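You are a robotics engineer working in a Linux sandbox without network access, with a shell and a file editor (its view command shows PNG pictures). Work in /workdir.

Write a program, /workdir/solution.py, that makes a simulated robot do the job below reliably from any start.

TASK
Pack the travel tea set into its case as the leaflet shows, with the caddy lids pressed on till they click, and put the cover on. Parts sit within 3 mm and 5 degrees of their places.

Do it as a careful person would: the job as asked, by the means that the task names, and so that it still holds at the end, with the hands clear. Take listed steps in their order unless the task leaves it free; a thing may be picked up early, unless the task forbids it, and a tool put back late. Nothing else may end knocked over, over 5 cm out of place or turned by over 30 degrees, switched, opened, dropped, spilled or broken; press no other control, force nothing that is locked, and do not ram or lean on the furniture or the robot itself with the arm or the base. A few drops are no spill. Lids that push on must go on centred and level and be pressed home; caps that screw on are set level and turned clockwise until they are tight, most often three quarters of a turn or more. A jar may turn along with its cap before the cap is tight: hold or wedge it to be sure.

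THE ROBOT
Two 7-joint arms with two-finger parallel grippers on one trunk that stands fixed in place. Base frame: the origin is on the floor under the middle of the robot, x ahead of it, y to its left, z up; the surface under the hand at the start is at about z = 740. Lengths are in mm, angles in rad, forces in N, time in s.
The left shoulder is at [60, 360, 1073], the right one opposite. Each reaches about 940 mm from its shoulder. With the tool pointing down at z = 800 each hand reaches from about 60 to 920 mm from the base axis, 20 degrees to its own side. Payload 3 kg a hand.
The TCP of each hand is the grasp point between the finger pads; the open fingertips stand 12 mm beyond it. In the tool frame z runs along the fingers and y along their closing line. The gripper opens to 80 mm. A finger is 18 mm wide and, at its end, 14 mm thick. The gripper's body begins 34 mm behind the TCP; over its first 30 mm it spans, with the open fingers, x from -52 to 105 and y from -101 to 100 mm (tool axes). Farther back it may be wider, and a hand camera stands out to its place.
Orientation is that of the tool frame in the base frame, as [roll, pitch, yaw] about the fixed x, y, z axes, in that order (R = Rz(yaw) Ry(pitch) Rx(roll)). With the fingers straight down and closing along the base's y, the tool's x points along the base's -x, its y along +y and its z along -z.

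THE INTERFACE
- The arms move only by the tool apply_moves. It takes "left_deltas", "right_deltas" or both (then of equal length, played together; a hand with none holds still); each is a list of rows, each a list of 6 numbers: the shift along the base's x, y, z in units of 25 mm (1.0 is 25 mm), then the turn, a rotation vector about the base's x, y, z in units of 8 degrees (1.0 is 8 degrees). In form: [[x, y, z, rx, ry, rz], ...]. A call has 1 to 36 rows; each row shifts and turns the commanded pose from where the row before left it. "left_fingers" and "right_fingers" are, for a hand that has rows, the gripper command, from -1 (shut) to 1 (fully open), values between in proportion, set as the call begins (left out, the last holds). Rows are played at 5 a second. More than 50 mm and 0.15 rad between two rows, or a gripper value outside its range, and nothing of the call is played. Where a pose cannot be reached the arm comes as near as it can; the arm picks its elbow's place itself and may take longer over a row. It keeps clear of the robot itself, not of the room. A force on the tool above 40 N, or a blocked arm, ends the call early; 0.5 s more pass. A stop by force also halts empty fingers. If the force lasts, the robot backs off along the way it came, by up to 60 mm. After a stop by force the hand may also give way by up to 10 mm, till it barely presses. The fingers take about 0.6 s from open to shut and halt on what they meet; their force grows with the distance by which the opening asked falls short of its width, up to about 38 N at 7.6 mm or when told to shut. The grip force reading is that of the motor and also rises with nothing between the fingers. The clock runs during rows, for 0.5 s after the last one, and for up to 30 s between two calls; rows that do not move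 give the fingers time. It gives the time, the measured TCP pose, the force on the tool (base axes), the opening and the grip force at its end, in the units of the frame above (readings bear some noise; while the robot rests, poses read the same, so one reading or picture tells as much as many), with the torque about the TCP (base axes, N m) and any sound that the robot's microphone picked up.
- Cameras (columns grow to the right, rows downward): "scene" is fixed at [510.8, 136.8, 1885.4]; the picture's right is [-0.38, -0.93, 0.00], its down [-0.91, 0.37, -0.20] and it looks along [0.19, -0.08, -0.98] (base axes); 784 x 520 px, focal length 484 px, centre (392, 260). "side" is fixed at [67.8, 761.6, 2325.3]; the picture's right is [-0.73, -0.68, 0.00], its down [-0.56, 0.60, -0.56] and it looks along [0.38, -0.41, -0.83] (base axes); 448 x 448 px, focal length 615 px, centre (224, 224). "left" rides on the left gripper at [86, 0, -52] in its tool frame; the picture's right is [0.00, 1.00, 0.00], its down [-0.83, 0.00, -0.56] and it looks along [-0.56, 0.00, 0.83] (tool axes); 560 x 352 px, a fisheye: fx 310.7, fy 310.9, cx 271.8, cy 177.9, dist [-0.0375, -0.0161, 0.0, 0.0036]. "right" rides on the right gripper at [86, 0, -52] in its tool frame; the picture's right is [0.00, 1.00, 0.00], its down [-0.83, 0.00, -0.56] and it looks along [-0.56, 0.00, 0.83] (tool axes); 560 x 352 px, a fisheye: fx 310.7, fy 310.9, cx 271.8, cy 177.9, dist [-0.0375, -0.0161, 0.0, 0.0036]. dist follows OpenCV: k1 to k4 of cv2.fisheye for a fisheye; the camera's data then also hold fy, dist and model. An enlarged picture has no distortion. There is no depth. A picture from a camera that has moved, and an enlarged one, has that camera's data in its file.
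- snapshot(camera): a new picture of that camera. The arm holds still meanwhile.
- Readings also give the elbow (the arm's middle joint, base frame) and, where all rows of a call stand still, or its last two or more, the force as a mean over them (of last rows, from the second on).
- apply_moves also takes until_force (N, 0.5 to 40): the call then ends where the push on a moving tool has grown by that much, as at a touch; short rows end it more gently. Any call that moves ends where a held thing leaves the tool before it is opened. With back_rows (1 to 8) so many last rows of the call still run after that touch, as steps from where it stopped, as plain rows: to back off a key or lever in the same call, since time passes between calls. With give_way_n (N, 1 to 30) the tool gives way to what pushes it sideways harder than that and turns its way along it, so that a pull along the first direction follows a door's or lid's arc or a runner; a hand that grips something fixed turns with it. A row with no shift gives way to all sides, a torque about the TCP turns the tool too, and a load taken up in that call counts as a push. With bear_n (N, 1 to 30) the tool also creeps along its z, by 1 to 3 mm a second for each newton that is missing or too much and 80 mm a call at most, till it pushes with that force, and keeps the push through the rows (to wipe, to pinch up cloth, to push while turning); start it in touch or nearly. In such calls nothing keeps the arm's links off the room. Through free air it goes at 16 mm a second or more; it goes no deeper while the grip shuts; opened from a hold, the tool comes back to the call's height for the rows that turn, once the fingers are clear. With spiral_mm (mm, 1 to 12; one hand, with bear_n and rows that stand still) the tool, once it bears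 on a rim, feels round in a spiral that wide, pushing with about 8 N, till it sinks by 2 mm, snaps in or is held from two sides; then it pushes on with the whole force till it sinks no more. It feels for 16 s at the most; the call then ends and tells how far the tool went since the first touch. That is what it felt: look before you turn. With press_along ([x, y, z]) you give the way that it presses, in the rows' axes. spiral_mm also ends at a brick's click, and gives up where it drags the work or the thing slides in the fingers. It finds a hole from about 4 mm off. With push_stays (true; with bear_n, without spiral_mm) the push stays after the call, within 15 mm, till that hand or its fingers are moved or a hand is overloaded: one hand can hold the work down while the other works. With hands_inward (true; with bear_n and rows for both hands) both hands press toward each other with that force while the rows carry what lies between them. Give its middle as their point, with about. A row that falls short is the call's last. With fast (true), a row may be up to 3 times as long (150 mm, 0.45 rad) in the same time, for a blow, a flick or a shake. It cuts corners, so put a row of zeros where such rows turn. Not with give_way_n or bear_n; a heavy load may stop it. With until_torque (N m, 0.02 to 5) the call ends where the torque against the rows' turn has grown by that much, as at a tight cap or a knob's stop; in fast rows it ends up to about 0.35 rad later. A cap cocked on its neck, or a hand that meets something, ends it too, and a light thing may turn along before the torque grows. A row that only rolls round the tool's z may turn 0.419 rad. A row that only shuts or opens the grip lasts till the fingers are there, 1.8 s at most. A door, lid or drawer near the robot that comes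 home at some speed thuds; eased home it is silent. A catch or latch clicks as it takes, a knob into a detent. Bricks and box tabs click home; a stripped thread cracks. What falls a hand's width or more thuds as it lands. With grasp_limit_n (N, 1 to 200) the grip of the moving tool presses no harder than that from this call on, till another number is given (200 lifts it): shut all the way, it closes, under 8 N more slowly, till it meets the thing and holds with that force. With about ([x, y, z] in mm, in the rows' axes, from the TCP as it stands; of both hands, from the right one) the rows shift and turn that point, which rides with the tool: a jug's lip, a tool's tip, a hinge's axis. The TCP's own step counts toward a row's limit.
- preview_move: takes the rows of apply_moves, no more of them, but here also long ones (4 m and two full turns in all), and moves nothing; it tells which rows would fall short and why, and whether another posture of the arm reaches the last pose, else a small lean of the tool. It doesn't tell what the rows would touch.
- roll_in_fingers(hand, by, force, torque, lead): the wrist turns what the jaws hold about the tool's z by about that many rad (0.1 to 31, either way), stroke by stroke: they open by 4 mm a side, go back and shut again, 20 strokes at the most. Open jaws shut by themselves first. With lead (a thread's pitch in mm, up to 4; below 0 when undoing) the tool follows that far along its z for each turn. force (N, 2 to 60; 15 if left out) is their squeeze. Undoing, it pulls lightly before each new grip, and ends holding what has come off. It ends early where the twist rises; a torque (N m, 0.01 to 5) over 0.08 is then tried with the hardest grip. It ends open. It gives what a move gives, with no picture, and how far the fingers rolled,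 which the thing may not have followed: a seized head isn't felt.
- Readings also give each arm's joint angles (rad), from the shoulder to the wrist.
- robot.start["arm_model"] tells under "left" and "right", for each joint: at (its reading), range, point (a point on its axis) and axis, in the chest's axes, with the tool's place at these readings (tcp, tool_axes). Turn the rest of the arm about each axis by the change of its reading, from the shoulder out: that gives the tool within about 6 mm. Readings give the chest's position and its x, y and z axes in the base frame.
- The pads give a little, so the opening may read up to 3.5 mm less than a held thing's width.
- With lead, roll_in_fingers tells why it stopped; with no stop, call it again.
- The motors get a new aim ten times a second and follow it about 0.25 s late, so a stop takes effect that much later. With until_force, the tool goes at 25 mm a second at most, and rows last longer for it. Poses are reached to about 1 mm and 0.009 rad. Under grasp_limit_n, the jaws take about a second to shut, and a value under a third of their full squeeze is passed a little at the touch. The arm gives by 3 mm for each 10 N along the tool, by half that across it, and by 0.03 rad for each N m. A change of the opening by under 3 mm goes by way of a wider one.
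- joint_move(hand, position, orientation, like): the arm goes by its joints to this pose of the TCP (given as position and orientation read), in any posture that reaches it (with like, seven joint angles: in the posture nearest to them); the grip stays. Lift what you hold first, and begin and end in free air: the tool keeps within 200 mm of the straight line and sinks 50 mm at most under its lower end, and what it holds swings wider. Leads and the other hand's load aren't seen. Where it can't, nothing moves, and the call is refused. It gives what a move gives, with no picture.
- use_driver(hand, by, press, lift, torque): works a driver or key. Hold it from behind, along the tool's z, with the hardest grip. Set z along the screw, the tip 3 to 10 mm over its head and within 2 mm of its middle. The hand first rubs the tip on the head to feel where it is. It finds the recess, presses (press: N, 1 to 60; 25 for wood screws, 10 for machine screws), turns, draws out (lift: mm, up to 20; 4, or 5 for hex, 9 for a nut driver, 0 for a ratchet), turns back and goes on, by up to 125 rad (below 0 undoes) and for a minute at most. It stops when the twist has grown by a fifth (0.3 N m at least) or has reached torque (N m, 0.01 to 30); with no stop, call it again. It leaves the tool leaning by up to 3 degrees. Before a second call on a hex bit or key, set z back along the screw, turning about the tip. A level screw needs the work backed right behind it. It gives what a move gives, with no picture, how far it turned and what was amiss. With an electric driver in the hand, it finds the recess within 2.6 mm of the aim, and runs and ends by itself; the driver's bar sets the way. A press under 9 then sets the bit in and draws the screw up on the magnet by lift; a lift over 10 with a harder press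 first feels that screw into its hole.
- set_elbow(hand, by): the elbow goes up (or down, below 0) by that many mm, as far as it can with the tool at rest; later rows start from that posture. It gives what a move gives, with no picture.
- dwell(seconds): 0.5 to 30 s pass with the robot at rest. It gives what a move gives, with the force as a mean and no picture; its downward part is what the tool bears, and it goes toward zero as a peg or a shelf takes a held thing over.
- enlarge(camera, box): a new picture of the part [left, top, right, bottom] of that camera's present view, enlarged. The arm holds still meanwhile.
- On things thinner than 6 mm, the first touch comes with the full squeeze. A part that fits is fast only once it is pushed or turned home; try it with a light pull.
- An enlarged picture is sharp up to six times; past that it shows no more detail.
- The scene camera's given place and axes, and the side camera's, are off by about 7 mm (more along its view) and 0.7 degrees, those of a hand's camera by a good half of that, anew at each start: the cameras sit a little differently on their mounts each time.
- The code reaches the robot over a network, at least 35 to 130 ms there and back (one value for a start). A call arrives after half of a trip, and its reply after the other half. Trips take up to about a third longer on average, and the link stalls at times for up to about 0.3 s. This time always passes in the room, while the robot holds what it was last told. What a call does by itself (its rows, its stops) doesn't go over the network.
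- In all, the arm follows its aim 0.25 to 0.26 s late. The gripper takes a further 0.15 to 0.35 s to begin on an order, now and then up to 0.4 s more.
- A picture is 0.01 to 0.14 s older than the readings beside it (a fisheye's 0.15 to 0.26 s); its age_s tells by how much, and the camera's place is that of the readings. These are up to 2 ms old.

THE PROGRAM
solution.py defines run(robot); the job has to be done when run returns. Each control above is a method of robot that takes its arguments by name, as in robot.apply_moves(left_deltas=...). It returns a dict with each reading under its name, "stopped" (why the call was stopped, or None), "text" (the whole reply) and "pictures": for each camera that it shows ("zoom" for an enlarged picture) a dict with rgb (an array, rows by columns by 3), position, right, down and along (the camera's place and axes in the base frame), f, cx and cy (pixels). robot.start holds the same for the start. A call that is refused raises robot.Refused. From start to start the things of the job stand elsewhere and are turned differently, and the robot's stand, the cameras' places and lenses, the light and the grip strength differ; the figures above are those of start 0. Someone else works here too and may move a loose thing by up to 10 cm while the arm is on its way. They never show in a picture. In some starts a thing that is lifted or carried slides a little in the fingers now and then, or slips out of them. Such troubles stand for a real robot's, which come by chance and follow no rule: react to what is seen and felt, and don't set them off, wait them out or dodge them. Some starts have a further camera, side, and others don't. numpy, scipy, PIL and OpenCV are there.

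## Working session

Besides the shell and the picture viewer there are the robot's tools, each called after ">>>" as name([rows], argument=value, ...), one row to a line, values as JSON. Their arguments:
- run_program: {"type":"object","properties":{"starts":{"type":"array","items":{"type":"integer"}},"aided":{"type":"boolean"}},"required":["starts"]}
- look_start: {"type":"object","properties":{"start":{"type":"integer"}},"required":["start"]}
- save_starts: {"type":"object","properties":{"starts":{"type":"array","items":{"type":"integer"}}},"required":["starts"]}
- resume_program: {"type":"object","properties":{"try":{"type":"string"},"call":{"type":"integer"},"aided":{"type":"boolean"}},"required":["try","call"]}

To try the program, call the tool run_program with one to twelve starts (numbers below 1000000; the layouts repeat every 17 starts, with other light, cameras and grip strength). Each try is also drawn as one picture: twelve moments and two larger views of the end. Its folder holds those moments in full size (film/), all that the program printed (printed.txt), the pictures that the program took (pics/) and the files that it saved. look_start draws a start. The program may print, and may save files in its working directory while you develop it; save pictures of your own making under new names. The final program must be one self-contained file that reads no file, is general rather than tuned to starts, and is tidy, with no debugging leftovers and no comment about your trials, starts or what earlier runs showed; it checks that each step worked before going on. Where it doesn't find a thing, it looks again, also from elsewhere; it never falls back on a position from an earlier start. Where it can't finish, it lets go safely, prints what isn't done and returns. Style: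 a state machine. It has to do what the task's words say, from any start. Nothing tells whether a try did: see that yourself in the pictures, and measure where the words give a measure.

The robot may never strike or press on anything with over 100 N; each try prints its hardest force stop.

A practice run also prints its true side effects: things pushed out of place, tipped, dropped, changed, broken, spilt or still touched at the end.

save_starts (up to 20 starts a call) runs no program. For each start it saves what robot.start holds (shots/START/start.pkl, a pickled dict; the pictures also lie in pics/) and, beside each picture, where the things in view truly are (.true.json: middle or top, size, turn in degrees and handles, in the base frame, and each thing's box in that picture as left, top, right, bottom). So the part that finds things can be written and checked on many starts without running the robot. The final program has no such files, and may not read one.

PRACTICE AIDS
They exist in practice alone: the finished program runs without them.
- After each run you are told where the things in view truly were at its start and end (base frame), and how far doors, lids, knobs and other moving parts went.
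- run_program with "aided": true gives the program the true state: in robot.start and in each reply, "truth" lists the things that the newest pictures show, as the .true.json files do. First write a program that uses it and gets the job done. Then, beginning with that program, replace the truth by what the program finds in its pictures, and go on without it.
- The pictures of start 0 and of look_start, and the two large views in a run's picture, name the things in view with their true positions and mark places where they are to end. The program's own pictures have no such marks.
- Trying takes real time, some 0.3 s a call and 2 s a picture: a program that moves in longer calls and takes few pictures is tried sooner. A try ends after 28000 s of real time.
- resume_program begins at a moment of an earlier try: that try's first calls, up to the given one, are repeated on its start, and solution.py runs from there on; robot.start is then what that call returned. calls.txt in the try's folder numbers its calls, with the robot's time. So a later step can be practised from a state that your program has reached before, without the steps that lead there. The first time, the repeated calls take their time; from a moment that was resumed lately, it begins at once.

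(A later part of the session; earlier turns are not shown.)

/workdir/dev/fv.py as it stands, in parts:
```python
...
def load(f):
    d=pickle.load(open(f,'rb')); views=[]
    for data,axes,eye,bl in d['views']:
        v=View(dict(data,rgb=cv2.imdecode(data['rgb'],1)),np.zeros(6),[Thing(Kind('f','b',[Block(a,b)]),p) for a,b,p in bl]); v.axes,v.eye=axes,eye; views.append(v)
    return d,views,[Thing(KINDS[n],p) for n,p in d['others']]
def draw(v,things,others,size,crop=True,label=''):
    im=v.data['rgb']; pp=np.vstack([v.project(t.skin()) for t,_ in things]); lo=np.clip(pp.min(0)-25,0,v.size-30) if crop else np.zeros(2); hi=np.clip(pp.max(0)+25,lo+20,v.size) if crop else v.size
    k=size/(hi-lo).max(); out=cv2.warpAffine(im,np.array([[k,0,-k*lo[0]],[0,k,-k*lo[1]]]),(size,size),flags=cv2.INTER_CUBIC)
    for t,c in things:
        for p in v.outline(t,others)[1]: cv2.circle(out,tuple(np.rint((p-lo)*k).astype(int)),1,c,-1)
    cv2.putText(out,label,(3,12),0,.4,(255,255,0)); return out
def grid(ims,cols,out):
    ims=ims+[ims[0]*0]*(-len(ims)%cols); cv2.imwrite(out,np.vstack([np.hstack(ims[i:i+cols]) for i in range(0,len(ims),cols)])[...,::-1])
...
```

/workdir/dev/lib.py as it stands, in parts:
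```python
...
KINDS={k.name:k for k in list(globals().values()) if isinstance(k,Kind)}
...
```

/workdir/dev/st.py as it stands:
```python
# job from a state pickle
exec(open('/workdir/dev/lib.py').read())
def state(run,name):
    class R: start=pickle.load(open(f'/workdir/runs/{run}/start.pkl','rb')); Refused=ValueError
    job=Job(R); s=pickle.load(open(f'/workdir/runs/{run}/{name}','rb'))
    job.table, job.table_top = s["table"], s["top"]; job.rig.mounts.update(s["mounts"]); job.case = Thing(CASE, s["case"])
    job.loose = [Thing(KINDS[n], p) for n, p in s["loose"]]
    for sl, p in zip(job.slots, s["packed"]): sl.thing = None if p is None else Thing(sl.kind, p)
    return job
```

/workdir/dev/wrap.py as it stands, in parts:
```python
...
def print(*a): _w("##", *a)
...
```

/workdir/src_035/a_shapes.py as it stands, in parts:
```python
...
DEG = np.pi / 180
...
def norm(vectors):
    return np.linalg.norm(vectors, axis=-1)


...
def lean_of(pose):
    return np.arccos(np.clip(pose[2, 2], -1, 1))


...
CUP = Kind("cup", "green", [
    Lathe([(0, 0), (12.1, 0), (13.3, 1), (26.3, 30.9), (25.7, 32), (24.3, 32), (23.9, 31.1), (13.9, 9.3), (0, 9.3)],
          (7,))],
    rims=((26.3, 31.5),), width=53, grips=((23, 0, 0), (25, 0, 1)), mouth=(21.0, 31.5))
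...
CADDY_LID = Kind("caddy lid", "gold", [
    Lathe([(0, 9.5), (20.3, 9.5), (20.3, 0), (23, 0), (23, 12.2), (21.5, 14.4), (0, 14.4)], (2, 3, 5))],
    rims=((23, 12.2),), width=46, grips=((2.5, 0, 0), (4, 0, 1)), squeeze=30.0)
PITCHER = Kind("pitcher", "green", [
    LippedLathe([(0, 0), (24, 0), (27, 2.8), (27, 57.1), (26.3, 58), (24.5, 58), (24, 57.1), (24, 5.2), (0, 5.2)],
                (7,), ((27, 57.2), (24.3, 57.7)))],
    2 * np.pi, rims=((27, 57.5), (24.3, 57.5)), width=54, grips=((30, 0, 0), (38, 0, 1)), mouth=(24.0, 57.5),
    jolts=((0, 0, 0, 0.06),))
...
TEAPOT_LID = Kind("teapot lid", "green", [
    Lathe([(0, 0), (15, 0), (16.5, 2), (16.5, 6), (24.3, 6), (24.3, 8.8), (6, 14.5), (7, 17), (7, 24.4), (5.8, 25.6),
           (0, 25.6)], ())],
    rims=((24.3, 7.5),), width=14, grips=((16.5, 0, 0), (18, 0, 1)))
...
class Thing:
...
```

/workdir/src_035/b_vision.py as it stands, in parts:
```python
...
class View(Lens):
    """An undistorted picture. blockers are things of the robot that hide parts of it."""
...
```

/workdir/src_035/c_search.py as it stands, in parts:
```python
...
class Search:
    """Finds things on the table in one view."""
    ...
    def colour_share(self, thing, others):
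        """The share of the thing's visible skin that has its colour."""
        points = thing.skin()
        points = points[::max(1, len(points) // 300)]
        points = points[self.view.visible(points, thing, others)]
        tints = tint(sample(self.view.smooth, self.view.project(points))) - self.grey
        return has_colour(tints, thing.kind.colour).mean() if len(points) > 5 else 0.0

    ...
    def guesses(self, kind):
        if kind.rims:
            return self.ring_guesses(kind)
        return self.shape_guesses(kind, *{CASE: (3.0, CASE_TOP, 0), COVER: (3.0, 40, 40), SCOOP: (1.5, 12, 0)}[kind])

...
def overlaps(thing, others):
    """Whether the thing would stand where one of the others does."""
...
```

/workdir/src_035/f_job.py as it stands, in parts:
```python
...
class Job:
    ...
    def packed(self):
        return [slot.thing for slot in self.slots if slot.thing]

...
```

```bash
cd /workdir && ls runs | tail -8; ls runs/035_start185 | head -100 | tr '\n' ' '; grep -n -E "^##|SURVEY|LOCATE|FOUND|plan |; " runs/035_start185/log.txt | cut -c1-900 | head -60
```

```text
034_start181
034_start182
035_start183
035_start184
035_start185
035_start186
035_start187
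035_start188
calls.txt e068_cup.pkl e077_cup.pkl e110_pitcher.pkl e119_pitcher.pkl e128_cup.pkl e166_pitcher.pkl e213_teapot.pkl e238_teapot.pkl e244_caddy_lid.pkl e250_caddy_lid.pkl e265_teapot.pkl e271_caddy_lid.pkl e277_caddy_lid.pkl e292_teapot.pkl e298_caddy_lid.pkl e304_caddy_lid.pkl e319_caddy_lid.pkl e325_teapot.pkl e340_teapot.pkl e346_caddy_lid.pkl e352_caddy_lid.pkl e367_teapot.pkl e373_caddy_lid.pkl e379_caddy_lid.pkl e385_caddy_lid.pkl f001_survey_case.pkl f002_approach_pitcher.pkl f003_survey_case.pkl f004_approach_pitcher.pkl f005_survey_case.pkl f006_approach_pitcher.pkl f007_carry_pitcher.pkl f008_survey_case.pkl f009_approach_pitcher.pkl f010_carry_pitcher.pkl f011_carry_case.pkl f012_verify_case.pkl f013_verify_pitcher.pkl f014_approach_teapot.pkl f015_carry_teapot.pkl f016_survey_case.pkl f017_approach_teapot.pkl f018_survey_case.pkl f019_survey_case.pkl f020_survey_case.pkl f021_survey_case.pkl f022_survey_case.pkl f023_survey_case.pkl film film.png log.txt p035.pkl p041.pkl p061.pkl p103.pkl p159.pkl p206.pkl p231.pkl p258.pkl p285.pkl p312.pkl p333.pkl p360.pkl pics printed.txt s035_survey.pkl s052_recover.pkl s053_survey.pkl s094_recover.pkl s095_survey.pkl s151_survey.pkl s182_verify.pkl s193_recover.pkl s197_recover.pkl s198_survey.pkl s222_recover.pkl s223_survey.pkl s250_recover.pkl s250_survey.pkl s277_recover.pkl s277_survey.pkl s304_recover.pkl s304_survey.pkl s325_recover.pkl s325_survey.pkl s352_recover.pkl s352_survey.pkl solution.py start.pkl texts.txt truth.txt 27:SURVEY 
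29:  teapot [ 935.8 -316.8  740.3] -72 m0.89; cover [914.1 241.2 740.3] 91 m0.72; scoop [ 687.9 -433.3  740.3] 15 m0.85; pitcher [ 826.5 -363.4  740.3] -94 m0.81; strainer [ 820.3 -469.   740.3] -0 m0.83; infuser [ 902.6 -450.7  740.3] -0 m0.80; red caddy [ 729.9 -272.5  740.3] 0 m0.70; cup [631.3  36.2 740.3] -0 m0.73; teapot lid [ 830.8 -269.6  740.3] 0 m0.88; cup [670.5 293.8 740.3] -0 m0.79; cup [745.5 317.1 740.3] -0 m0.79; blue caddy [ 739.8 -354.7  740.3] -0 m0.64; cup [753.7 233.8 740.3] -0 m0.76; cup [645.7 201.  740.3] -0 m0.72; cup [740.2 142.2 740.3] -0 m0.70; caddy lid [ 634.3 -179.6  740.3] 0 m0.62; caddy lid [ 661.5 -298.4  740.3] -0 m0.56
31:  plan right pitcher at[ 826.5 -363.4  740.3] to[ 836.  -100.3  758.3] lean0>0 cost0.8 LIFT grasp[ 0.4 -0.6 43.8] open68.0 cpu0.3
47:## carry: dropped on purpose
50:SURVEY pitcher
54:  cover [914.1 241.2 740.3] 91 m0.73; teapot [ 935.8 -316.8  740.3] -72 m0.89; scoop [ 687.8 -433.3  740.3] 15 m0.85; strainer [ 820.3 -469.   740.3] -0 m0.84; infuser [ 902.6 -450.7  740.3] -0 m0.80; pitcher [631.   36.6 740.3] -43 m0.56; red caddy [ 730.  -272.5  740.3] 0 m0.68; cup [745.5 317.1 740.3] -0 m0.80; teapot lid [ 830.7 -269.7  740.3] 0 m0.84; cup [670.5 293.8 740.3] -0 m0.79; cup [753.7 233.8 740.3] -0 m0.75; cup [645.7 201.  740.3] -0 m0.72; blue caddy [ 739.8 -354.7  740.3] 0 m0.62; cup [740.2 142.2 740.3] -0 m0.69; caddy lid [ 634.2 -179.5  740.3] -0 m0.62; caddy lid [ 661.6 -298.4  740.3] -0 m0.55
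55:LOCATE pitcher
60:  FOUND e068_cup site[ 828.5 -158.4  780.3] -> None cpu7
67:  FOUND e077_cup site[738.1  37.9 788.3] -> None cpu7
77:  LOCATED missing ['cup'] odd []
79:  plan right pitcher at[631.   36.6 740.3] to[ 836.  -100.3  758.3] lean0>0 cost1.0 LIFT grasp[ 0.4 -0.6 43.8] open68.0 cpu0.3
83:## approach: the pitcher is not where it was
86:SURVEY pitcher
90:  cover [914.1 241.2 740.3] 91 m0.72; teapot [ 935.8 -316.8  740.3] -72 m0.89; scoop [ 687.8 -433.3  740.3] 15 m0.88; strainer [ 820.3 -469.   740.3] -0 m0.84; infuser [ 902.6 -450.7  740.3] -0 m0.80; pitcher [630.9  36.6 740.3] -45 m0.63; red caddy [ 729.9 -272.5  740.3] 0 m0.68; teapot lid [ 830.7 -269.7  740.3] 0 m0.84; cup [670.5 293.8 740.3] -0 m0.78; cup [753.7 233.8 740.3] -0 m0.77; cup [745.5 317.2 740.3] -0 m0.76; blue caddy [ 739.8 -354.7  740.3] -0 m0.62; cup [645.7 201.  740.3] -0 m0.71; cup [740.3 142.2 740.3] -0 m0.71; caddy lid [ 634.3 -179.5  740.3] -0 m0.62; caddy lid [ 661.5 -298.3  740.3] -0 m0.58
91:LOCATE pitcher
96:  FOUND e110_pitcher site[630.9  36.6 769.3] -> None cpu13
103:  FOUND e119_pitcher site[ 825.1 -155.8  780.3] -> [ 822.8 -158.2  803. ] lean51 m0.77 cpu18
110:  FOUND e128_cup site[738.1  37.9 788.3] -> None cpu7
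116:  LOCATED missing [] odd [('pitcher', array([ 837.2, -175.5,  784.7]), 51)]
118:  plan right pitcher at[ 837.2 -175.5  784.7] to[ 833.7 -360.8  741.5] lean51>3 cost2.2 LIFT grasp[ 0.8 -0.  32.8] open67.84900504778372 cpu0.4
139:SURVEY 
143:  teapot [ 935.8 -316.8  740.3] -72 m0.91; cover [914.1 241.2 740.3] 91 m0.72; scoop [ 687.8 -433.3  740.3] 15 m0.87; strainer [ 820.3 -469.   740.3] -0 m0.83; pitcher [ 835.4 -362.2  740.3] -150 m0.81; infuser [ 902.6 -450.8  740.3] -0 m0.80; cup [631.2  36.2 740.3] -0 m0.72; red caddy [ 729.9 -272.5  740.3] 0 m0.69; teapot lid [ 830.8 -269.6  740.3] 0 m0.89; cup [745.5 317.1 740.3] -0 m0.79; cup [753.7 233.8 740.3] -0 m0.79; cup [670.5 293.8 740.3] -0 m0.78; blue caddy [ 739.8 -354.7  740.3] -0 m0.64; cup [740.3 142.2 740.3] -0 m0.73; cup [645.7 201.  740.3] -0 m0.72; caddy lid [ 634.2 -179.6  740.3] -0 m0.60; caddy lid [ 661.5 -298.4  740.3] -0 m0.59
144:LOCATE 
149:  FOUND e166_pitcher site[ 835.4 -362.2  769.3] -> [ 835.9 -362.2  769. ] lean0 m0.80 cpu11
150:  LOCATED missing [] odd []
152:  plan right pitcher at[ 835.9 -362.2  740.3] to[ 836.  -100.2  758.3] lean0>0 cost1.2 LIFT grasp[ 0.4 -0.6 43.8] open68.0 cpu0.3
177:## pitcher [1.  1.5 0. ] 0.0 -0.7 m0.85 
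179:  plan right teapot at[ 935.8 -316.8  740.3] to[ 885.  -310.   740.3] lean0>0 cost9.2 LIFT grasp[-1.1 -1.5 37.5] open78.0 cpu1.0
195:## carry: dropped on purpose
200:## held f015_carry_teapot m0.72 [  0.2  -0.2 -19.1] [ 0.2 -0.4  1.3]
203:  c197 t507.7 r n2 d[ 3.5 -1.5  8.6] -> [ 882.4 -307.8  808.1] ytl[134.   37.5   0.8] F[-0.6 -0.4  0.9] w0.0 g23.8 j[0.1, 1.1, -0.0]  STOP row 2 (right hand): the held thing left the tool; the commanded p 
204:## seat: the right arm stopped in row 2 (right hand): the held thing left the tool; the commanded pose is now the measured one
207:SURVEY 
211:  teapot [ 878.2 -312.   740.3] -92 m0.90; cover [914.1 241.2 740.3] 91 m0.72; scoop [ 687.8 -433.4  740.3] 15 m0.88; strainer [ 820.3 -469.   740.3] -0 m0.83; infuser [ 902.6 -450.7  740.3] -0 m0.80; teapot lid [ 830.7 -269.6  740.3] 0 m0.88; red caddy [ 729.9 -272.5  740.3] 0 m0.68; cup [745.5 317.2 740.3] -0 m0.78; cup [753.7 233.8 740.3] -0 m0.78; cup [670.5 293.8 740.3] -0 m0.77; cup [645.7 201.  740.3] -0 m0.74; cup [631.2  36.2 740.3] -0 m0.72; cup [740.3 142.2 740.3] -0 m0.72; blue caddy [ 739.8 -354.7  740.3] -0 m0.62; caddy lid [ 634.3 -179.5  740.3] -0 m0.63; caddy lid [ 661.5 -298.4  740.3] -0 m0.57
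212:LOCATE 
217:  FOUND e213_teapot site[ 878.2 -312.   765.4] -> [ 878.3 -312.1  765.5] lean0 m0.87 cpu18
218:  LOCATED missing [] odd []
220:  plan right teapot at[ 878.3 -312.1  740.3] to[842.   -0.4 758.3] lean0>0 cost3.9 LIFT grasp[ 1.  -0.8 37.2] open75.0 cpu0.2
234:## carry: dropped on purpose
237:SURVEY teapot
241:  cover [914.1 241.1 740.3] 91 m0.72; scoop [ 687.8 -433.4  740.3] 15 m0.88; strainer [ 820.3 -469.   740.3] -0 m0.83; infuser [ 902.6 -450.7  740.3] -0 m0.80; red caddy [ 730.  -272.5  740.3] 0 m0.69; teapot lid [ 830.7 -269.7  740.3] 0 m0.88; cup [745.5 317.2 740.3] -0 m0.79; cup [670.5 293.8 740.3] -0 m0.78; cup [753.7 233.8 740.3] -0 m0.77; cup [645.7 201.  740.3] -0 m0.77; cup [631.2  36.2 740.3] -0 m0.73; cup [740.3 142.1 740.3] -0 m0.73; blue caddy [ 739.8 -354.7  740.3] 0 m0.61; caddy lid [ 661.6 -298.3  740.3] -0 m0.58
242:LOCATE teapot
247:  FOUND e238_teapot site[847.1 -41.9 780.3] -> [841.1 -42.2 807.3] lean46 m0.78 cpu24
251:  FOUND e244_caddy_lid site[816.8 -92.  780.3] -> None cpu9
255:  FOUND e250_caddy_lid site[856.7 -22.  780.3] -> [848.9 -32.7 819.9] lean48 m0.87 cpu11
256:  LOCATED missing [] odd [('teapot', array([829.5, -56.1, 790. ]), 46), ('caddy lid', array([845.4, -36.8, 815.1]), 48)]
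258:## choose: no way to take the teapot
260:SURVEY 
264:  cover [914.1 241.1 740.3] 91 m0.72; scoop [ 687.8 -433.4  740.3] 15 m0.88; strainer [ 820.3 -469.   740.3] -0 m0.83; infuser [ 902.5 -450.7  740.3] -0 m0.80; red caddy [ 729.9 -272.5  740.3] 0 m0.67; teapot lid [ 830.7 -269.6  740.3] 0 m0.86; cup [745.5 317.2 740.3] -0 m0.78; cup [670.5 293.8 740.3] -0 m0.78; cup [753.7 233.8 740.3] -0 m0.77; cup [645.7 201.  740.3] -0 m0.73; blue caddy [ 739.8 -354.7  740.3] -0 m0.62; cup [631.2  36.2 740.3] -0 m0.72; cup [740.3 142.1 740.3] -0 m0.72; caddy lid [ 661.6 -298.3  740.3] -0 m0.59
265:LOCATE 
270:  FOUND e265_teapot site[847.1 -41.9 780.3] -> [841.2 -42.1 807.4] lean47 m0.76 cpu24
274:  FOUND e271_caddy_lid site[816.6 -92.8 780.3] -> None cpu8
278:  FOUND e277_caddy_lid site[857.4 -22.2 780.3] -> [848.9 -32.7 820.1] lean48 m0.78 cpu11
279:  LOCATED missing [] odd [('teapot', array([829.4, -56. , 790.1]), 47), ('caddy lid', array([845.4, -36.7, 815.2]), 48)]
281:## choose: no way to take the teapot
283:SURVEY 
287:  cover [914.1 241.1 740.3] 91 m0.72; scoop [ 687.8 -433.4  740.3] 15 m0.88; strainer [ 820.3 -469.   740.3] -0 m0.83; infuser [ 902.6 -450.7  740.3] -0 m0.80; red caddy [ 729.9 -272.5  740.3] 0 m0.69; teapot lid [ 830.7 -269.6  740.3] 0 m0.86; cup [670.5 293.8 740.3] -0 m0.79; cup [753.7 233.8 740.3] -0 m0.79; cup [745.5 317.1 740.3] -0 m0.78; cup [645.7 201.  740.3] -0 m0.75; cup [631.2  36.2 740.3] -0 m0.73; blue caddy [ 739.8 -354.8  740.3] 0 m0.62; cup [740.3 142.2 740.3] -0 m0.72; caddy lid [ 661.6 -298.3  740.3] -0 m0.59
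288:LOCATE 
293:  FOUND e292_teapot site[847.1 -41.9 780.3] -> [841.2 -42.1 807.3] lean46 m0.76 cpu20
297:  FOUND e298_caddy_lid site[816.6 -92.8 780.3] -> None cpu8
```

```bash
cd /workdir && sed -n 250,471p src/a_shapes.py
```

```text
    def __init__(self, low, high, lines=(np.empty((0, 3)), np.empty((0, 3)))):
        self.low, self.high, self.lines = np.minimum(low, high), np.maximum(low, high), lines

    def distance(self, points):
        return np.maximum(self.low - points, points - self.high).max(-1)

    def skin(self, spacing):
        ticks = [np.linspace(a, b, int(np.ceil((b - a) / spacing)) + 1) for a, b in zip(self.low, self.high)]
        faces = [[t[[0, -1]] if i == k else t for i, t in enumerate(ticks)] for k in range(3)]
        return np.vstack([np.stack(np.meshgrid(*face), -1).reshape(-1, 3) for face in faces])

    def edges(self, eye):
        return self.lines


class Hood(Block):
    """A box that is open below."""

    def skin(self, spacing):
        points = super().skin(spacing)
        return points[(points[:, 2] > self.low[2]) | (abs(points[:, :2]) == self.high[:2]).any(1)]


# ---------------------------------------------------------------- the tea set

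CASE_TOP, CASE_RIM, POCKET_FLOOR, SLOT_FLOOR, COVER_TOP = 36.0, 26.0, 18.0, 29.0, 80.5
POCKETS = {"cup 1": (-98, -56, 22), "cup 2": (-32, -56, 22), "cup 3": (34, -56, 22),
           "blue": (103, -50, 23), "red": (103, 50, 23), "pitcher": (34, 50, 28), "teapot": (-66, 50, 33)}
SCOOP_SLOT, TEAPOT_SLOT = (-86, 26, -20, 10), (-126, -6, 41, 59)


def depth_in_pockets(points):
    """How far points of the case's frame lie inside the outline of a pocket (below 0: outside all)."""
    x, y = points[..., 0], points[..., 1]
    depths = [r - np.hypot(x - px, y - py) for px, py, r in POCKETS.values()]
    depths += [np.minimum.reduce([x - x0, x1 - x, y - y0, y1 - y]) for x0, x1, y0, y1 in (SCOOP_SLOT, TEAPOT_SLOT)]
    return np.max(depths, 0)


class Insert(Block):
    """The case's cork insert with its pockets."""

    def __init__(self):
        outlines = [circle(x, y, CASE_TOP, r, 5.0) for x, y, r in POCKETS.values()]
        outlines += [rectangle(*box, CASE_TOP, 5.0) for box in (SCOOP_SLOT, TEAPOT_SLOT)]
        points, tangents = joined(outlines)
        keep = depth_in_pockets(points) < 0.1
        super().__init__((-135, -90, POCKET_FLOOR), (135, 90, CASE_TOP), (points[keep], tangents[keep]))

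    def distance(self, points):
        return np.maximum(super().distance(points), depth_in_pockets(points))

    def skin(self, spacing):
        points = super().skin(spacing)
        return points[depth_in_pockets(points) < 0]

    def edges(self, eye):
        """The pockets and the cork's sides, but for a side so aslant that its two edges cannot be told apart."""
        points, tangents = rectangle(-135, 135, -90, 90, CASE_TOP, 5.0)
        facing = (np.cross(tangents, UP) * unit(eye - points)).sum(1)
        upper, lower = (facing < 0.04) | (facing > 0.25), facing > 0.25
        return joined([self.lines, (points[upper], tangents[upper]),
                       (points[lower] - UP * (CASE_TOP - CASE_RIM), tangents[lower])])


@dataclass(eq=False)
class Kind:
    """A sort of thing. Its frame stands in the middle of its foot, z up."""
    name: str
    colour: str
    solids: list
    period: float = 0.0     # the turn about z after which it looks the same; 0 for a round thing
    rims: tuple = ()        # (radius, height) of the circles that it shows from above
    width: float = 0.0      # between the pads
    grips: tuple = ()       # (height of the fingertips, offset of the pads from its axis, cost)
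    mouth: tuple = ()       # (radius, height) of the opening by which it can be drawn along the table
    spread: float = 5.0     # by how much the fingers open to leave it
    across: bool = False    # the pads must close along its y
    squeeze: float = 20.0
    jolts: tuple = ()       # x, y, z and turn by which a fit may be off, since it took one edge for another
    hold: tuple = (0, 0, 0, 0)      # x, y, z and turn of the frame in which the grips are given

    def distance(self, points):
        return np.min([solid.distance(points) for solid in self.solids], 0)

    def edges(self, eye):
        return joined([solid.edges(eye) for solid in self.solids])

    @cached_property
    def body(self):
        """The kind without handle, spout or lip."""
        main = self.solids[0]
        if isinstance(main, Lathe):
            return Kind(self.name, self.colour, [Lathe(main.profile, main.creases)])
        return Kind(self.name, self.colour, [main], self.period)

    @cached_property
    def resting(self):
        """For each lean in degrees, the lean at which it comes to rest when it is let go on the table."""
        leans, skin = np.arange(181), self.body.skin - self.body.skin.mean(0)
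        heights = -(np.outer(np.cos(leans * DEG), skin[:, 2]) + np.outer(np.sin(leans * DEG), skin[:, 0])).min(1)
        for _ in range(90):
            near = np.clip(leans[:, None] + (0, -2, 2), 0, 180)
            leans = near[np.arange(181), heights[near].argmin(1)]
        return leans

    @cached_property
    def fine_skin(self):
        return np.vstack([solid.skin(1.3) for solid in self.solids])

    @cached_property
    def skin(self):
        spacing = 4.0 if self.radius < 100 else 12.0
        return np.vstack([solid.skin(spacing) for solid in self.solids])

    @cached_property
    def radius(self):
        return max(norm(solid.skin(6.0)[:, :2]).max() for solid in self.solids)

    @cached_property
    def height(self):
        return max(solid.skin(6.0)[:, 2].max() for solid in self.solids)


def caddy(colour):
    body = Lathe([(0, 0), (20, 0), (22, 2), (22, 50), (20, 50), (20, 57.3), (18.4, 59), (0, 59)], (4,))
    return Kind(colour + " caddy", colour, [body], rims=((20, 57.3),), width=44,
                grips=((30, 0, 0), (37, 0, 1)))


CASE = Kind("case", "cork", [Insert(), Block((-141, -96, 0), (141, 96, POCKET_FLOOR))]
            + [Block((x, -96, 0), (x * 141 / 135, 96, CASE_RIM)) for x in (-135, 135)]
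            + [Block((-141, y, 0), (141, y * 96 / 90, CASE_RIM)) for y in (-90, 90)], 2 * np.pi,
            width=25, grips=((24, 0, 0), (28, 0, 2)), spread=15.0, across=True, squeeze=30.0,
            hold=(1, -56, 0, np.pi / 2))
COVER = Kind("cover", "wood", [
    Hood((-141, -96, 0), (141, 96, COVER_TOP), joined(
        [rectangle(-141, 141, -96, 96, z, 7.0) for z in (0, COVER_TOP)]
        + [along([(x, y, 0), (x, y, COVER_TOP)], 7.0) for x in (-141, 141) for y in (-96, 96)])),
    Tube([(-50, COVER_TOP, 6), (-50, 98, 6), (-46.5, 106.5, 6), (-38, 110, 6),
          (38, 110, 6), (46.5, 106.5, 6), (50, 98, 6), (50, COVER_TOP, 6)])],
    np.pi, width=12, grips=((101, 0, 0),), spread=20.0, across=True, squeeze=200.0)
SCOOP = Kind("scoop", "wood", [
    Bar([(-8.7, 0), (8.7, 0), (14, 5.4), (14, 17.8), (11, 17.8), (11, 7.7), (7.3, 3.4), (-7.3, 3.4), (-11, 7.7),
         (-11, 17.8), (-14, 17.8), (-14, 5.4)], 55, (2, 3, 4, 9, 10, 11))],
    np.pi, width=28, across=True,
    grips=((11, 0, 0), (12.5, 0, 1), (11, 12, 0.5), (11, 24, 1.2), (11, 34, 2.2), (11, 44, 4)),
    jolts=((8, 0, 0, 0), (0, 3, 0, 0), (0, 0, 3, 0), (0, 0, 0, 0.055), (0, 1.5, 0, 0.03), (0, 1.5, 0, -0.03)))
CUP = Kind("cup", "green", [
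    Lathe([(0, 0), (12.1, 0), (13.3, 1), (26.3, 30.9), (25.7, 32), (24.3, 32), (23.9, 31.1), (13.9, 9.3), (0, 9.3)],
          (7,))],
    rims=((26.3, 31.5),), width=53, grips=((23, 0, 0), (25, 0, 1)), mouth=(21.0, 31.5))
BLUE_CADDY, RED_CADDY = caddy("blue"), caddy("red")
CADDY_LID = Kind("caddy lid", "gold", [
    Lathe([(0, 9.5), (20.3, 9.5), (20.3, 0), (23, 0), (23, 12.2), (21.5, 14.4), (0, 14.4)], (2, 3, 5))],
    rims=((23, 12.2),), width=46, grips=((2.5, 0, 0), (4, 0, 1)), squeeze=30.0)
PITCHER = Kind("pitcher", "green", [
    LippedLathe([(0, 0), (24, 0), (27, 2.8), (27, 57.1), (26.3, 58), (24.5, 58), (24, 57.1), (24, 5.2), (0, 5.2)],
                (7,), ((27, 57.2), (24.3, 57.7)))],
    2 * np.pi, rims=((27, 57.5), (24.3, 57.5)), width=54, grips=((30, 0, 0), (38, 0, 1)), mouth=(24.0, 57.5),
    jolts=((0, 0, 0, 0.06),))
TEAPOT = Kind("teapot", "green", [
    Lathe([(0, 0), (22, 0), (31.7, 14.2), (31.7, 33.5), (24.2, 49.2), (22.7, 50.2), (21.4, 49.1), (29.5, 33),
           (29.5, 14), (21, 3), (0, 3)], (6,)),
    Tube([(-30, 36.5, 3.3), (-44, 39.3, 3.3), (-50.6, 37.8, 3.3), (-54.2, 31, 3.3), (-53.4, 23, 3.3),
          (-48.1, 17.2, 3.3), (-32, 14.7, 3.3)]),
    Tube([(32, 22.3, 6.4), (41.1, 25.8, 5.8), (44.7, 28.9, 5.5), (53.3, 46.8, 3.5)], True)],
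    2 * np.pi, rims=((21.5, 49.2),), width=64, squeeze=30.0,
    grips=((22.5, 0, 0), (25, 0, 1), (22.5, 5, 1.5), (27, 0, 3), (13, 0, 0), (13, 6, 1)), mouth=(21.4, 49.1),
    jolts=((0, 0, 0, 0.05), (0, 0, 0, 0.11)))
STRAINER = Kind("strainer", "steel", [
    Lathe([(0, 0), (14.5, 0), (23, 13), (23, 17.6), (28.7, 17.6), (28.7, 26.6), (21, 26.6), (21, 14), (13.4, 2.4),
           (0, 2.4)], (4, 5, 6, 8))],
    rims=((28.7, 26.6), (21, 26.6)), width=57.6, grips=((16, 0, 0), (19.5, 0, 1)), mouth=(21.0, 26.6))
INFUSER = Kind("infuser", "steel", [
    Lathe([(0, 0), (16.5, 0), (20, 5), (20, 34.3), (24.1, 34.3), (24.1, 43.3), (17.8, 43.3), (17.8, 2), (0, 2)],
          (4, 5, 6))],
    rims=((24.1, 43.3), (17.8, 43.3)), width=48.2, grips=((35.5, 0, 0), (37, 0, 1)), mouth=(17.8, 43.3))
TEAPOT_LID = Kind("teapot lid", "green", [
    Lathe([(0, 0), (15, 0), (16.5, 2), (16.5, 6), (24.3, 6), (24.3, 8.8), (6, 14.5), (7, 17), (7, 24.4), (5.8, 25.6),
           (0, 25.6)], ())],
    rims=((24.3, 7.5),), width=14, grips=((16.5, 0, 0), (18, 0, 1)))


@dataclass(eq=False)
class Thing:
    kind: Kind
    pose: np.ndarray
    match: float = 0.0      # the share of its edges that the last fit found
    edges_seen: int = 0     # how many points of its edges that fit had in view

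    @property
    def position(self):
        return self.pose[:3, 3]

    @property
    def middle(self):
        return carry(self.pose, UP * self.kind.height / 2)

    @property
    def toppled(self):
        return lean_of(self.pose) > 25 * DEG

    def distance(self, points):
        return self.kind.distance(carry(inverse(self.pose), points))

    def skin(self):
        return carry(self.pose, self.kind.skin)


def fingers(opening):
    """Both fingers in the tool frame, each as a pad and two steps of its shank."""
    half = opening / 2
    steps = ((9, 0, 14.5, 12, -6), (10, 0, 21, -6, -14), (11, 0, 26.5, -14, -34))
    return [Block((-x, side * (half + inner), z0), (x, side * (half + outer), z1))
            for side in (-1, 1) for x, inner, outer, z0, z1 in steps]


HAND_BODY = [Block((-19, -103, -34), (19, 103, -60)), Block((-26, -103, -60), (26, 103, -105)),
             Block((-52, -17, -43), (-27, 17, -86)), Block((26, -16, -70), (76, 16, -100)),
             Block((74, -16, -46), (109, 16, -85)), Block((-48, -48, -105), (48, 48, -200))]
```

```bash
cd /workdir && cat > tmp/d1.py <<'E'
exec(open('/workdir/dev/st.py').read())
run='035_start185'
for pn,sn in (('p035.pkl','s053_survey.pkl'),('p206.pkl','s198_survey.pkl'),('p231.pkl','s223_survey.pkl')):
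    job=state(run,sn)
    data,mount=pickle.load(open(f'runs/{run}/{pn}','rb'))
    v=View(dict(data,rgb=cv2.imdecode(data['rgb'],1)),job.rig.mounts['scene'])
    s=Search(v,job.table)
    g=s.guesses(CADDY_LID)
    known=[job.case]+job.packed()
    print(pn,len(g),s.grey)
    for i,p in enumerate(g):
        t=Thing(CADDY_LID,p)
        print(' ',i,p[:2,3],overlaps(t,known),round(s.colour_share(t,known),2))
E
python tmp/d1.py
```

```text
p035.pkl 24 [ 0.01 -0.02]
  0 [ 734. -167.] True 0.0
  1 [ 835. -173.] True 0.0
  2 [732. -96.] True 0.0
  3 [736. -29.] True 0.0
  4 [740.  38.] True 0.0
  5 [ 830. -269.] False 0.0
  6 [ 634. -180.] False 0.72
  7 [635.  37.] False 0.0
  8 [ 731. -286.] False 0.0
  9 [741. 144.] False 0.0
  10 [842. -97.] True 0.0
  11 [ 843. -108.] True 0.0
  12 [878.  45.] True 0.0
  13 [818.  49.] True 0.0
  14 [869.  47.] True 0.0
  15 [855.  -8.] True 0.0
  16 [835.   4.] True 0.0
  17 [857.   1.] True 0.0
  18 [825. -53.] True 0.0
  19 [861.  47.] True 0.0
  20 [835.  49.] True 0.0
  21 [ 730. -275.] False 0.0
  22 [872. -49.] True 0.0
  23 [862. -55.] True 0.0
p206.pkl 24 [ 0.01 -0.02]
  0 [ 734. -167.] True 0.0
  1 [ 835. -173.] True 0.0
  2 [732. -96.] True 0.0
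  3 [736. -29.] True 0.0
  4 [740.  38.] True 0.0
  5 [ 885. -323.] False 0.0
  6 [ 830. -269.] False 0.0
  7 [ 662. -299.] False 0.78
  8 [ 634. -180.] False 0.71
  9 [630.  36.] False 0.0
  10 [ 841. -103.] True 0.0
  11 [645. 203.] False 0.0
  12 [740. 140.] False 0.0
  13 [ 847. -107.] True 0.0
  14 [746. 322.] False 0.0
  15 [670. 298.] False 0.0
  16 [754. 237.] False 0.0
  17 [ 908. -460.] False 0.0
  18 [ 822. -475.] False 0.0
  19 [ 731. -283.] False 0.0
  20 [ 743. -367.] False 0.0
  21 [877.  46.] True 0.0
  22 [818.  49.] True 0.0
  23 [1090.  -36.] False 0.01
p231.pkl 24 [ 0.01 -0.02]
  0 [ 734. -167.] True 0.0
  1 [ 835. -173.] True 0.0
  2 [732. -96.] True 0.0
  3 [736. -29.] True 0.0
  4 [740.  38.] True 0.0
  5 [ 830. -269.] False 0.0
  6 [ 662. -299.] False 0.78
  7 [ 634. -180.] False 0.7
  8 [630.  36.] False 0.0
  9 [645. 203.] False 0.0
  10 [740. 140.] False 0.0
  11 [ 840. -104.] True 0.0
  12 [746. 322.] False 0.0
  13 [670. 298.] False 0.0
  14 [754. 237.] False 0.0
  15 [ 847. -108.] True 0.0
  16 [ 908. -460.] False 0.0
  17 [ 822. -475.] False 0.0
  18 [ 731. -283.] False 0.0
  19 [ 743. -367.] False 0.0
  20 [839. -52.] True 0.0
  21 [834.   2.] True 0.0
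  22 [877.  46.] True 0.0
  23 [818.  49.] True 0.0
```

```bash
cd /workdir && cat > tmp/d2.py <<'E'
exec(open('/workdir/dev/st.py').read())
import collections
res=collections.defaultdict(list)
runs=sorted(os.path.basename(r) for r in glob.glob('runs/0[23]*'))
ims=[]
for run in runs:
    ps=sorted(glob.glob(f'runs/{run}/p[0-9]*.pkl')); ss=sorted(glob.glob(f'runs/{run}/s[0-9]*.pkl'))
    if len(ps)<2 or len(ss)<2: continue
    try:
        job=state(run,os.path.basename(ss[1]))
    except Exception as e: continue
    data,mount=pickle.load(open(ps[1],'rb'))
    v=View(dict(data,rgb=cv2.imdecode(data['rgb'],1)),job.rig.mounts['scene'])
    s=Search(v,job.table)
    for t in job.loose:
        sh=s.colour_share(t,[job.case]); res[t.kind.name].append((round(sh,2),run))
        if t.kind is CADDY_LID and sh<0.8: ims.append(draw(v,[(t,(255,0,0))],[],200,label=f'{run[-3:]} {sh:.2f}'))
for k,x in res.items(): print(k,len(x),sorted(x)[:7])
grid(ims[:24],6,'tmp/m.png')
E
time python tmp/d2.py
```

```text
cover 101 [(np.float64(0.53), '025_start108'), (np.float64(0.6), '029_start127'), (np.float64(0.65), '032_start157'), (np.float64(0.66), '020_start1'), (np.float64(0.66), '024_start25'), (np.float64(0.66), '030_start138'), (np.float64(0.66), '030_start141')]
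teapot 101 [(np.float64(0.0), '022_start18'), (np.float64(0.91), '029_start126'), (np.float64(0.94), '025_start108'), (np.float64(0.95), '020_start8'), (np.float64(0.95), '021_start21'), (np.float64(0.95), '024_start28'), (np.float64(0.95), '025_start106')]
scoop 51 [(np.float64(0.77), '030_start144'), (np.float64(0.78), '034_start181'), (np.float64(0.79), '030_start139'), (np.float64(0.8), '024_start20'), (np.float64(0.8), '032_start159'), (np.float64(0.81), '024_start21'), (np.float64(0.81), '024_start23')]
strainer 101 [(np.float64(0.41), '022_start18'), (np.float64(0.99), '029_start121'), (np.float64(1.0), '020_start1'), (np.float64(1.0), '020_start30'), (np.float64(1.0), '020_start4'), (np.float64(1.0), '020_start6'), (np.float64(1.0), '020_start7')]
infuser 101 [(np.float64(0.96), '032_start163'), (np.float64(0.99), '025_start102'), (np.float64(0.99), '030_start135'), (np.float64(0.99), '032_start159'), (np.float64(1.0), '020_start1'), (np.float64(1.0), '020_start30'), (np.float64(1.0), '020_start4')]
pitcher 99 [(np.float64(0.0), '022_start18'), (np.float64(0.64), '025_start106'), (np.float64(0.76), '024_start28'), (np.float64(0.77), '025_start108'), (np.float64(0.85), '035_start184'), (np.float64(0.86), '021_start18'), (np.float64(0.87), '028_start118')]
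red caddy 98 [(np.float64(0.0), '022_start18'), (np.float64(0.47), '025_start102'), (np.float64(0.51), '031_start151'), (np.float64(0.52), '028_start102'), (np.float64(0.52), '030_start136'), (np.float64(0.54), '020_start7'), (np.float64(0.54), '029_start127')]
caddy lid 202 [(np.float64(0.0), '022_start18'), (np.float64(0.0), '022_start18'), (np.float64(0.46), '025_start108'), (np.float64(0.68), '035_start185'), (np.float64(0.7), '029_start122'), (np.float64(0.72), '024_start28'), (np.float64(0.72), '031_start155')]
blue caddy 94 [(np.float64(0.0), '022_start18'), (np.float64(0.15), '034_start182'), (np.float64(0.2), '034_start180'), (np.float64(0.24), '034_start181'), (np.float64(0.25), '034_start179'), (np.float64(0.32), '032_start157'), (np.float64(0.34), '029_start127')]
cup 603 [(np.float64(0.0), '022_start18'), (np.float64(0.0), '022_start18'), (np.float64(0.0), '022_start18'), (np.float64(0.05), '022_start18'), (np.float64(0.72), '025_start106'), (np.float64(0.82), '025_start106'), (np.float64(0.82), '025_start106')]
teapot lid 101 [(np.float64(0.0), '022_start18'), (np.float64(0.81), '025_start106'), (np.float64(0.89), '028_start117'), (np.float64(0.89), '029_start127'), (np.float64(0.89), '031_start151'), (np.float64(0.9), '032_start163'), (np.float64(0.91), '021_start18')]
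real	0m9.301s
user	0m8.750s
sys	0m0.402s
```

View /workdir/tmp/m.png

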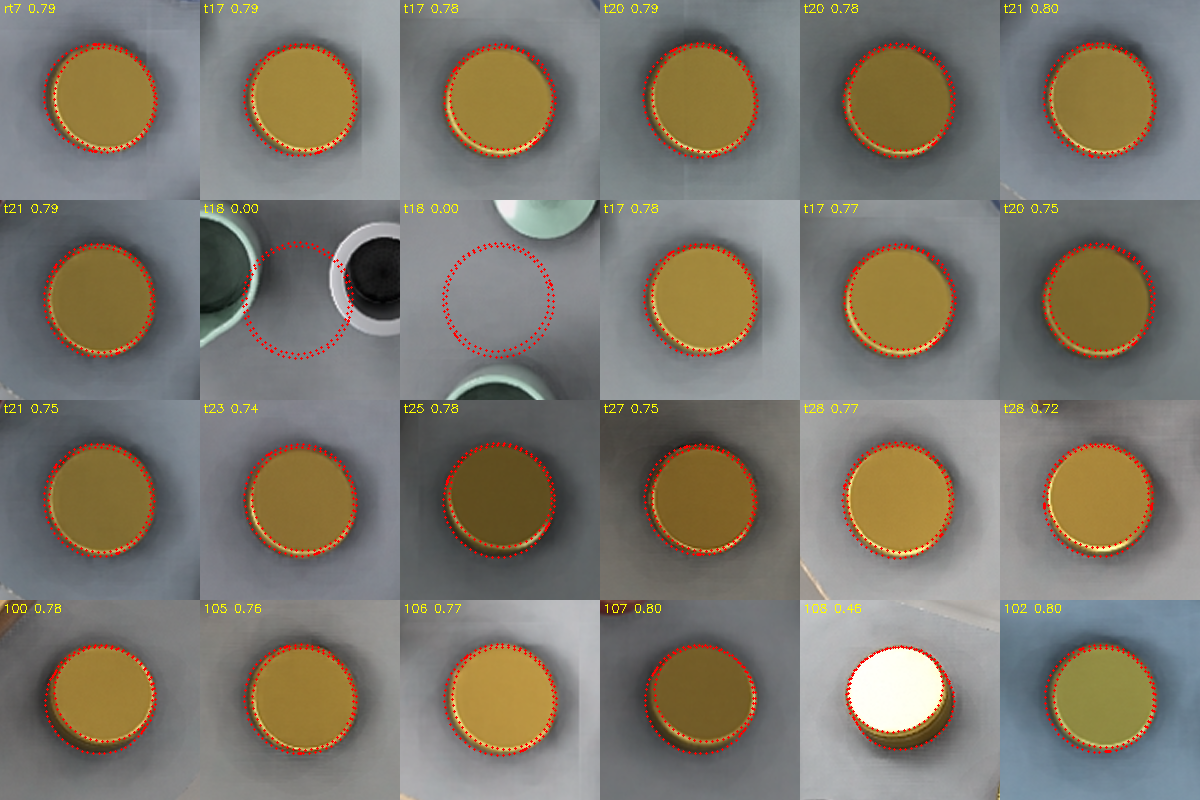

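```bash
cd /workdir && cat > tmp/d3.py <<'E'
exec(open('/workdir/dev/st.py').read())
import collections
res=collections.defaultdict(list)
runs=sorted(os.path.basename(r) for r in glob.glob('runs/0[23]*'))
for run in runs:
    if run.startswith('022'): continue
    ps=sorted(glob.glob(f'runs/{run}/p[0-9]*.pkl')); ss=sorted(glob.glob(f'runs/{run}/s[0-9]*.pkl'))
    if len(ps)<2 or len(ss)<2: continue
    try: job=state(run,os.path.basename(ss[1]))
    except Exception as e: continue
    data,mount=pickle.load(open(ps[1],'rb'))
    v=View(dict(data,rgb=cv2.imdecode(data['rgb'],1)),job.rig.mounts['scene'])
    s=Search(v,job.table)
    for k in (CADDY_LID,CUP,PITCHER,TEAPOT_LID):
        for p in s.guesses(k):
            t=Thing(k,p)
            if overlaps(t,[job.case]) or any(o.kind.colour==k.colour and norm((o.position-t.position)[:2])<60 for o in job.loose): continue
            res[k.name].append((round(float(s.colour_share(t,[job.case])),2),run,p[:2,3].tolist()))
for k,x in res.items(): print(k,len(x),sorted(x)[::-1][:8])
E
time python tmp/d3.py
```

```text
caddy lid 1446 [(0.03, '030_start138', [1067.0, -204.0]), (0.01, '032_start163', [1034.0, -211.0]), (0.01, '030_start144', [1062.0, -68.0]), (0.01, '030_start138', [1074.0, -268.0]), (0.01, '029_start124', [1072.0, -45.0]), (0.01, '028_start109', [1062.0, -39.0]), (0.0, '035_start188', [1061.0, -90.0]), (0.0, '035_start188', [933.0, -228.0])]
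cup 588 [(1.0, '035_start183', [808.0, -372.0]), (1.0, '030_start141', [840.0, -375.0]), (1.0, '024_start20', [652.0, 139.0]), (0.97, '030_start141', [828.0, -360.0]), (0.05, '029_start124', [816.0, -453.0]), (0.04, '030_start143', [833.0, -460.0]), (0.03, '030_start139', [831.0, -457.0]), (0.02, '028_start116', [805.0, -427.0])]
pitcher 585 [(0.91, '035_start183', [802.0, -359.0]), (0.89, '030_start141', [832.0, -365.0]), (0.64, '030_start141', [822.0, -352.0]), (0.6, '024_start20', [649.0, 130.0]), (0.12, '030_start143', [826.0, -444.0]), (0.08, '025_start110', [828.0, -420.0]), (0.04, '030_start139', [823.0, -444.0]), (0.04, '029_start124', [809.0, -434.0])]
teapot lid 712 [(1.0, '035_start183', [811.0, -382.0]), (1.0, '030_start141', [845.0, -381.0]), (1.0, '024_start20', [657.0, 149.0]), (0.02, '031_start154', [904.0, -373.0]), (0.01, '034_start182', [903.0, -465.0]), (0.01, '032_start157', [912.0, -413.0]), (0.01, '031_start151', [904.0, -464.0]), (0.01, '031_start150', [903.0, -501.0])]
real	1m11.570s
user	1m11.039s
sys	0m0.998s
```

```bash
cd /workdir && cat > tmp/d4.py <<'E'
exec(open('/workdir/dev/st.py').read())
out=[]
for f in sorted(glob.glob('runs/0[23]*/e[0-9]*.pkl')):
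    d,views,others=load(f)
    if d['pose'] is None: continue
    t=Thing(KINDS[d['kind']],d['pose'])
    sh=[round(float(Search(v,d['table']).colour_share(t,others)),2) for v in views]
    near=min((norm(o.middle-t.middle),o.kind.name) for o in others)
    out.append((max(sh),f[5:],sh,round(near[0]),near[1],round(lean_of(t.pose)/DEG)))
print(len(out))
for o in sorted(out)[:22]: print(o)
print()
for o in sorted(out,key=lambda o:o[3])[:14]: print(o)
E
time python tmp/d4.py
```

```text
345
(0.0, '035_start185/e385_caddy_lid.pkl', [0.0, 0.0, 0.0, 0.0], 109, 'red caddy', 8)
(0.23, '030_start144/e175_blue_caddy.pkl', [0.08, 0.2, 0.13, 0.23], 112, 'caddy lid', 3)
(0.24, '030_start143/e150_blue_caddy.pkl', [0.1, 0.24, 0.14, 0.24], 99, 'red caddy', 0)
(0.26, '030_start143/e177_blue_caddy.pkl', [0.11, 0.25, 0.14, 0.26], 98, 'red caddy', 1)
(0.27, '030_start143/e242_red_caddy.pkl', [0.18, 0.27, 0.2, 0.27], 101, 'blue caddy', 0)
(0.3, '030_start143/e218_red_caddy.pkl', [0.17, 0.3, 0.21, 0.29], 101, 'blue caddy', 0)
(0.4, '031_start151/e259_blue_caddy.pkl', [0.12, 0.29, 0.29, 0.4], 73, 'red caddy', 0)
(0.42, '030_start139/e092_blue_caddy.pkl', [0.41, 0.42, 0.38, 0.35], 100, 'red caddy', 122)
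(0.42, '030_start144/e203_blue_caddy.pkl', [0.33, 0.42, 0.37, 0.42], 111, 'case', 37)
(0.44, '030_start144/e286_red_caddy.pkl', [0.35, 0.42, 0.44, 0.39], 97, 'teapot lid', 0)
(0.45, '030_start144/e088_red_caddy.pkl', [0.38, 0.41, 0.45, 0.2], 98, 'teapot lid', 49)
(0.49, '030_start144/e232_blue_caddy.pkl', [0.46, 0.48, 0.43, 0.49], 84, 'pitcher', 0)
(0.5, '032_start157/e066_blue_caddy.pkl', [0.37, 0.5, 0.36, 0.41], 63, 'scoop', 0)
(0.5, '034_start182/e144_blue_caddy.pkl', [0.39, 0.49, 0.4, 0.5], 73, 'red caddy', 0)
(0.5, '035_start185/e352_caddy_lid.pkl', [0.35, 0.36, 0.0, 0.5], 18, 'teapot', 47)
(0.51, '034_start180/e119_blue_caddy.pkl', [0.51, 0.5, 0.5, 0.48], 79, 'pitcher', 2)
(0.51, '034_start181/e129_blue_caddy.pkl', [0.51, 0.51, 0.42, 0.49], 89, 'pitcher', 0)
(0.52, '030_start143/e061_blue_caddy.pkl', [0.27, 0.38, 0.47, 0.52], 95, 'teapot lid', 0)
(0.52, '030_start144/e148_blue_caddy.pkl', [0.41, 0.49, 0.35, 0.52], 66, 'caddy lid', 0)
(0.52, '035_start185/e277_caddy_lid.pkl', [0.37, 0.38, 0.0, 0.52], 18, 'teapot', 48)
(0.53, '031_start151/e230_blue_caddy.pkl', [0.53, 0.53, 0.53, 0.35], 57, 'red caddy', 54)
(0.53, '035_start185/e304_caddy_lid.pkl', [0.33, 0.4, 0.0, 0.53], 18, 'teapot', 48)

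(1.0, '035_start186/e253_cup.pkl', [1.0, 0.96, 1.0, 0.93], 0, 'cup', 1)
(0.92, '035_start186/e219_cup.pkl', [0.92, 0.73, 0.63, 0.92], 2, 'cup', 2)
(0.98, '024_start20/e228_cup.pkl', [0.97, 0.92, 0.98, 0.86], 9, 'cup', 0)
(0.98, '024_start20/e262_cup.pkl', [0.97, 0.9, 0.98, 0.9], 9, 'cup', 1)
(0.98, '024_start20/e297_cup.pkl', [0.96, 0.89, 0.98, 0.9], 9, 'cup', 0)
(0.97, '024_start20/e344_cup.pkl', [0.96, 0.92, 0.97, 0.71], 9, 'cup', 1)
(1.0, '024_start20/e370_cup.pkl', [0.95, 0.95, 1.0, 0.71], 9, 'cup', 0)
(0.97, '030_start140/e340_cup.pkl', [0.93, 0.95, 0.97, 0.81], 9, 'cup', 1)
(0.99, '030_start140/e370_cup.pkl', [0.9, 0.93, 0.99, 0.78], 9, 'cup', 0)
(0.99, '035_start186/e247_cup.pkl', [0.96, 0.92, 0.99, 0.86], 9, 'cup', 0)
(0.99, '035_start186/e296_cup.pkl', [0.97, 0.98, 0.99, 0.89], 9, 'cup', 1)
(0.97, '035_start186/e343_cup.pkl', [0.97, 0.9, 0.97, 0.83], 9, 'cup', 1)
(0.99, '035_start187/e316_cup.pkl', [0.94, 0.93, 0.99, 0.9], 9, 'cup', 1)
(0.99, '035_start186/e213_cup.pkl', [0.96, 0.92, 0.99, 0.86], 10, 'cup', 1)
real	0m31.765s
user	0m30.157s
sys	0m0.802s
```

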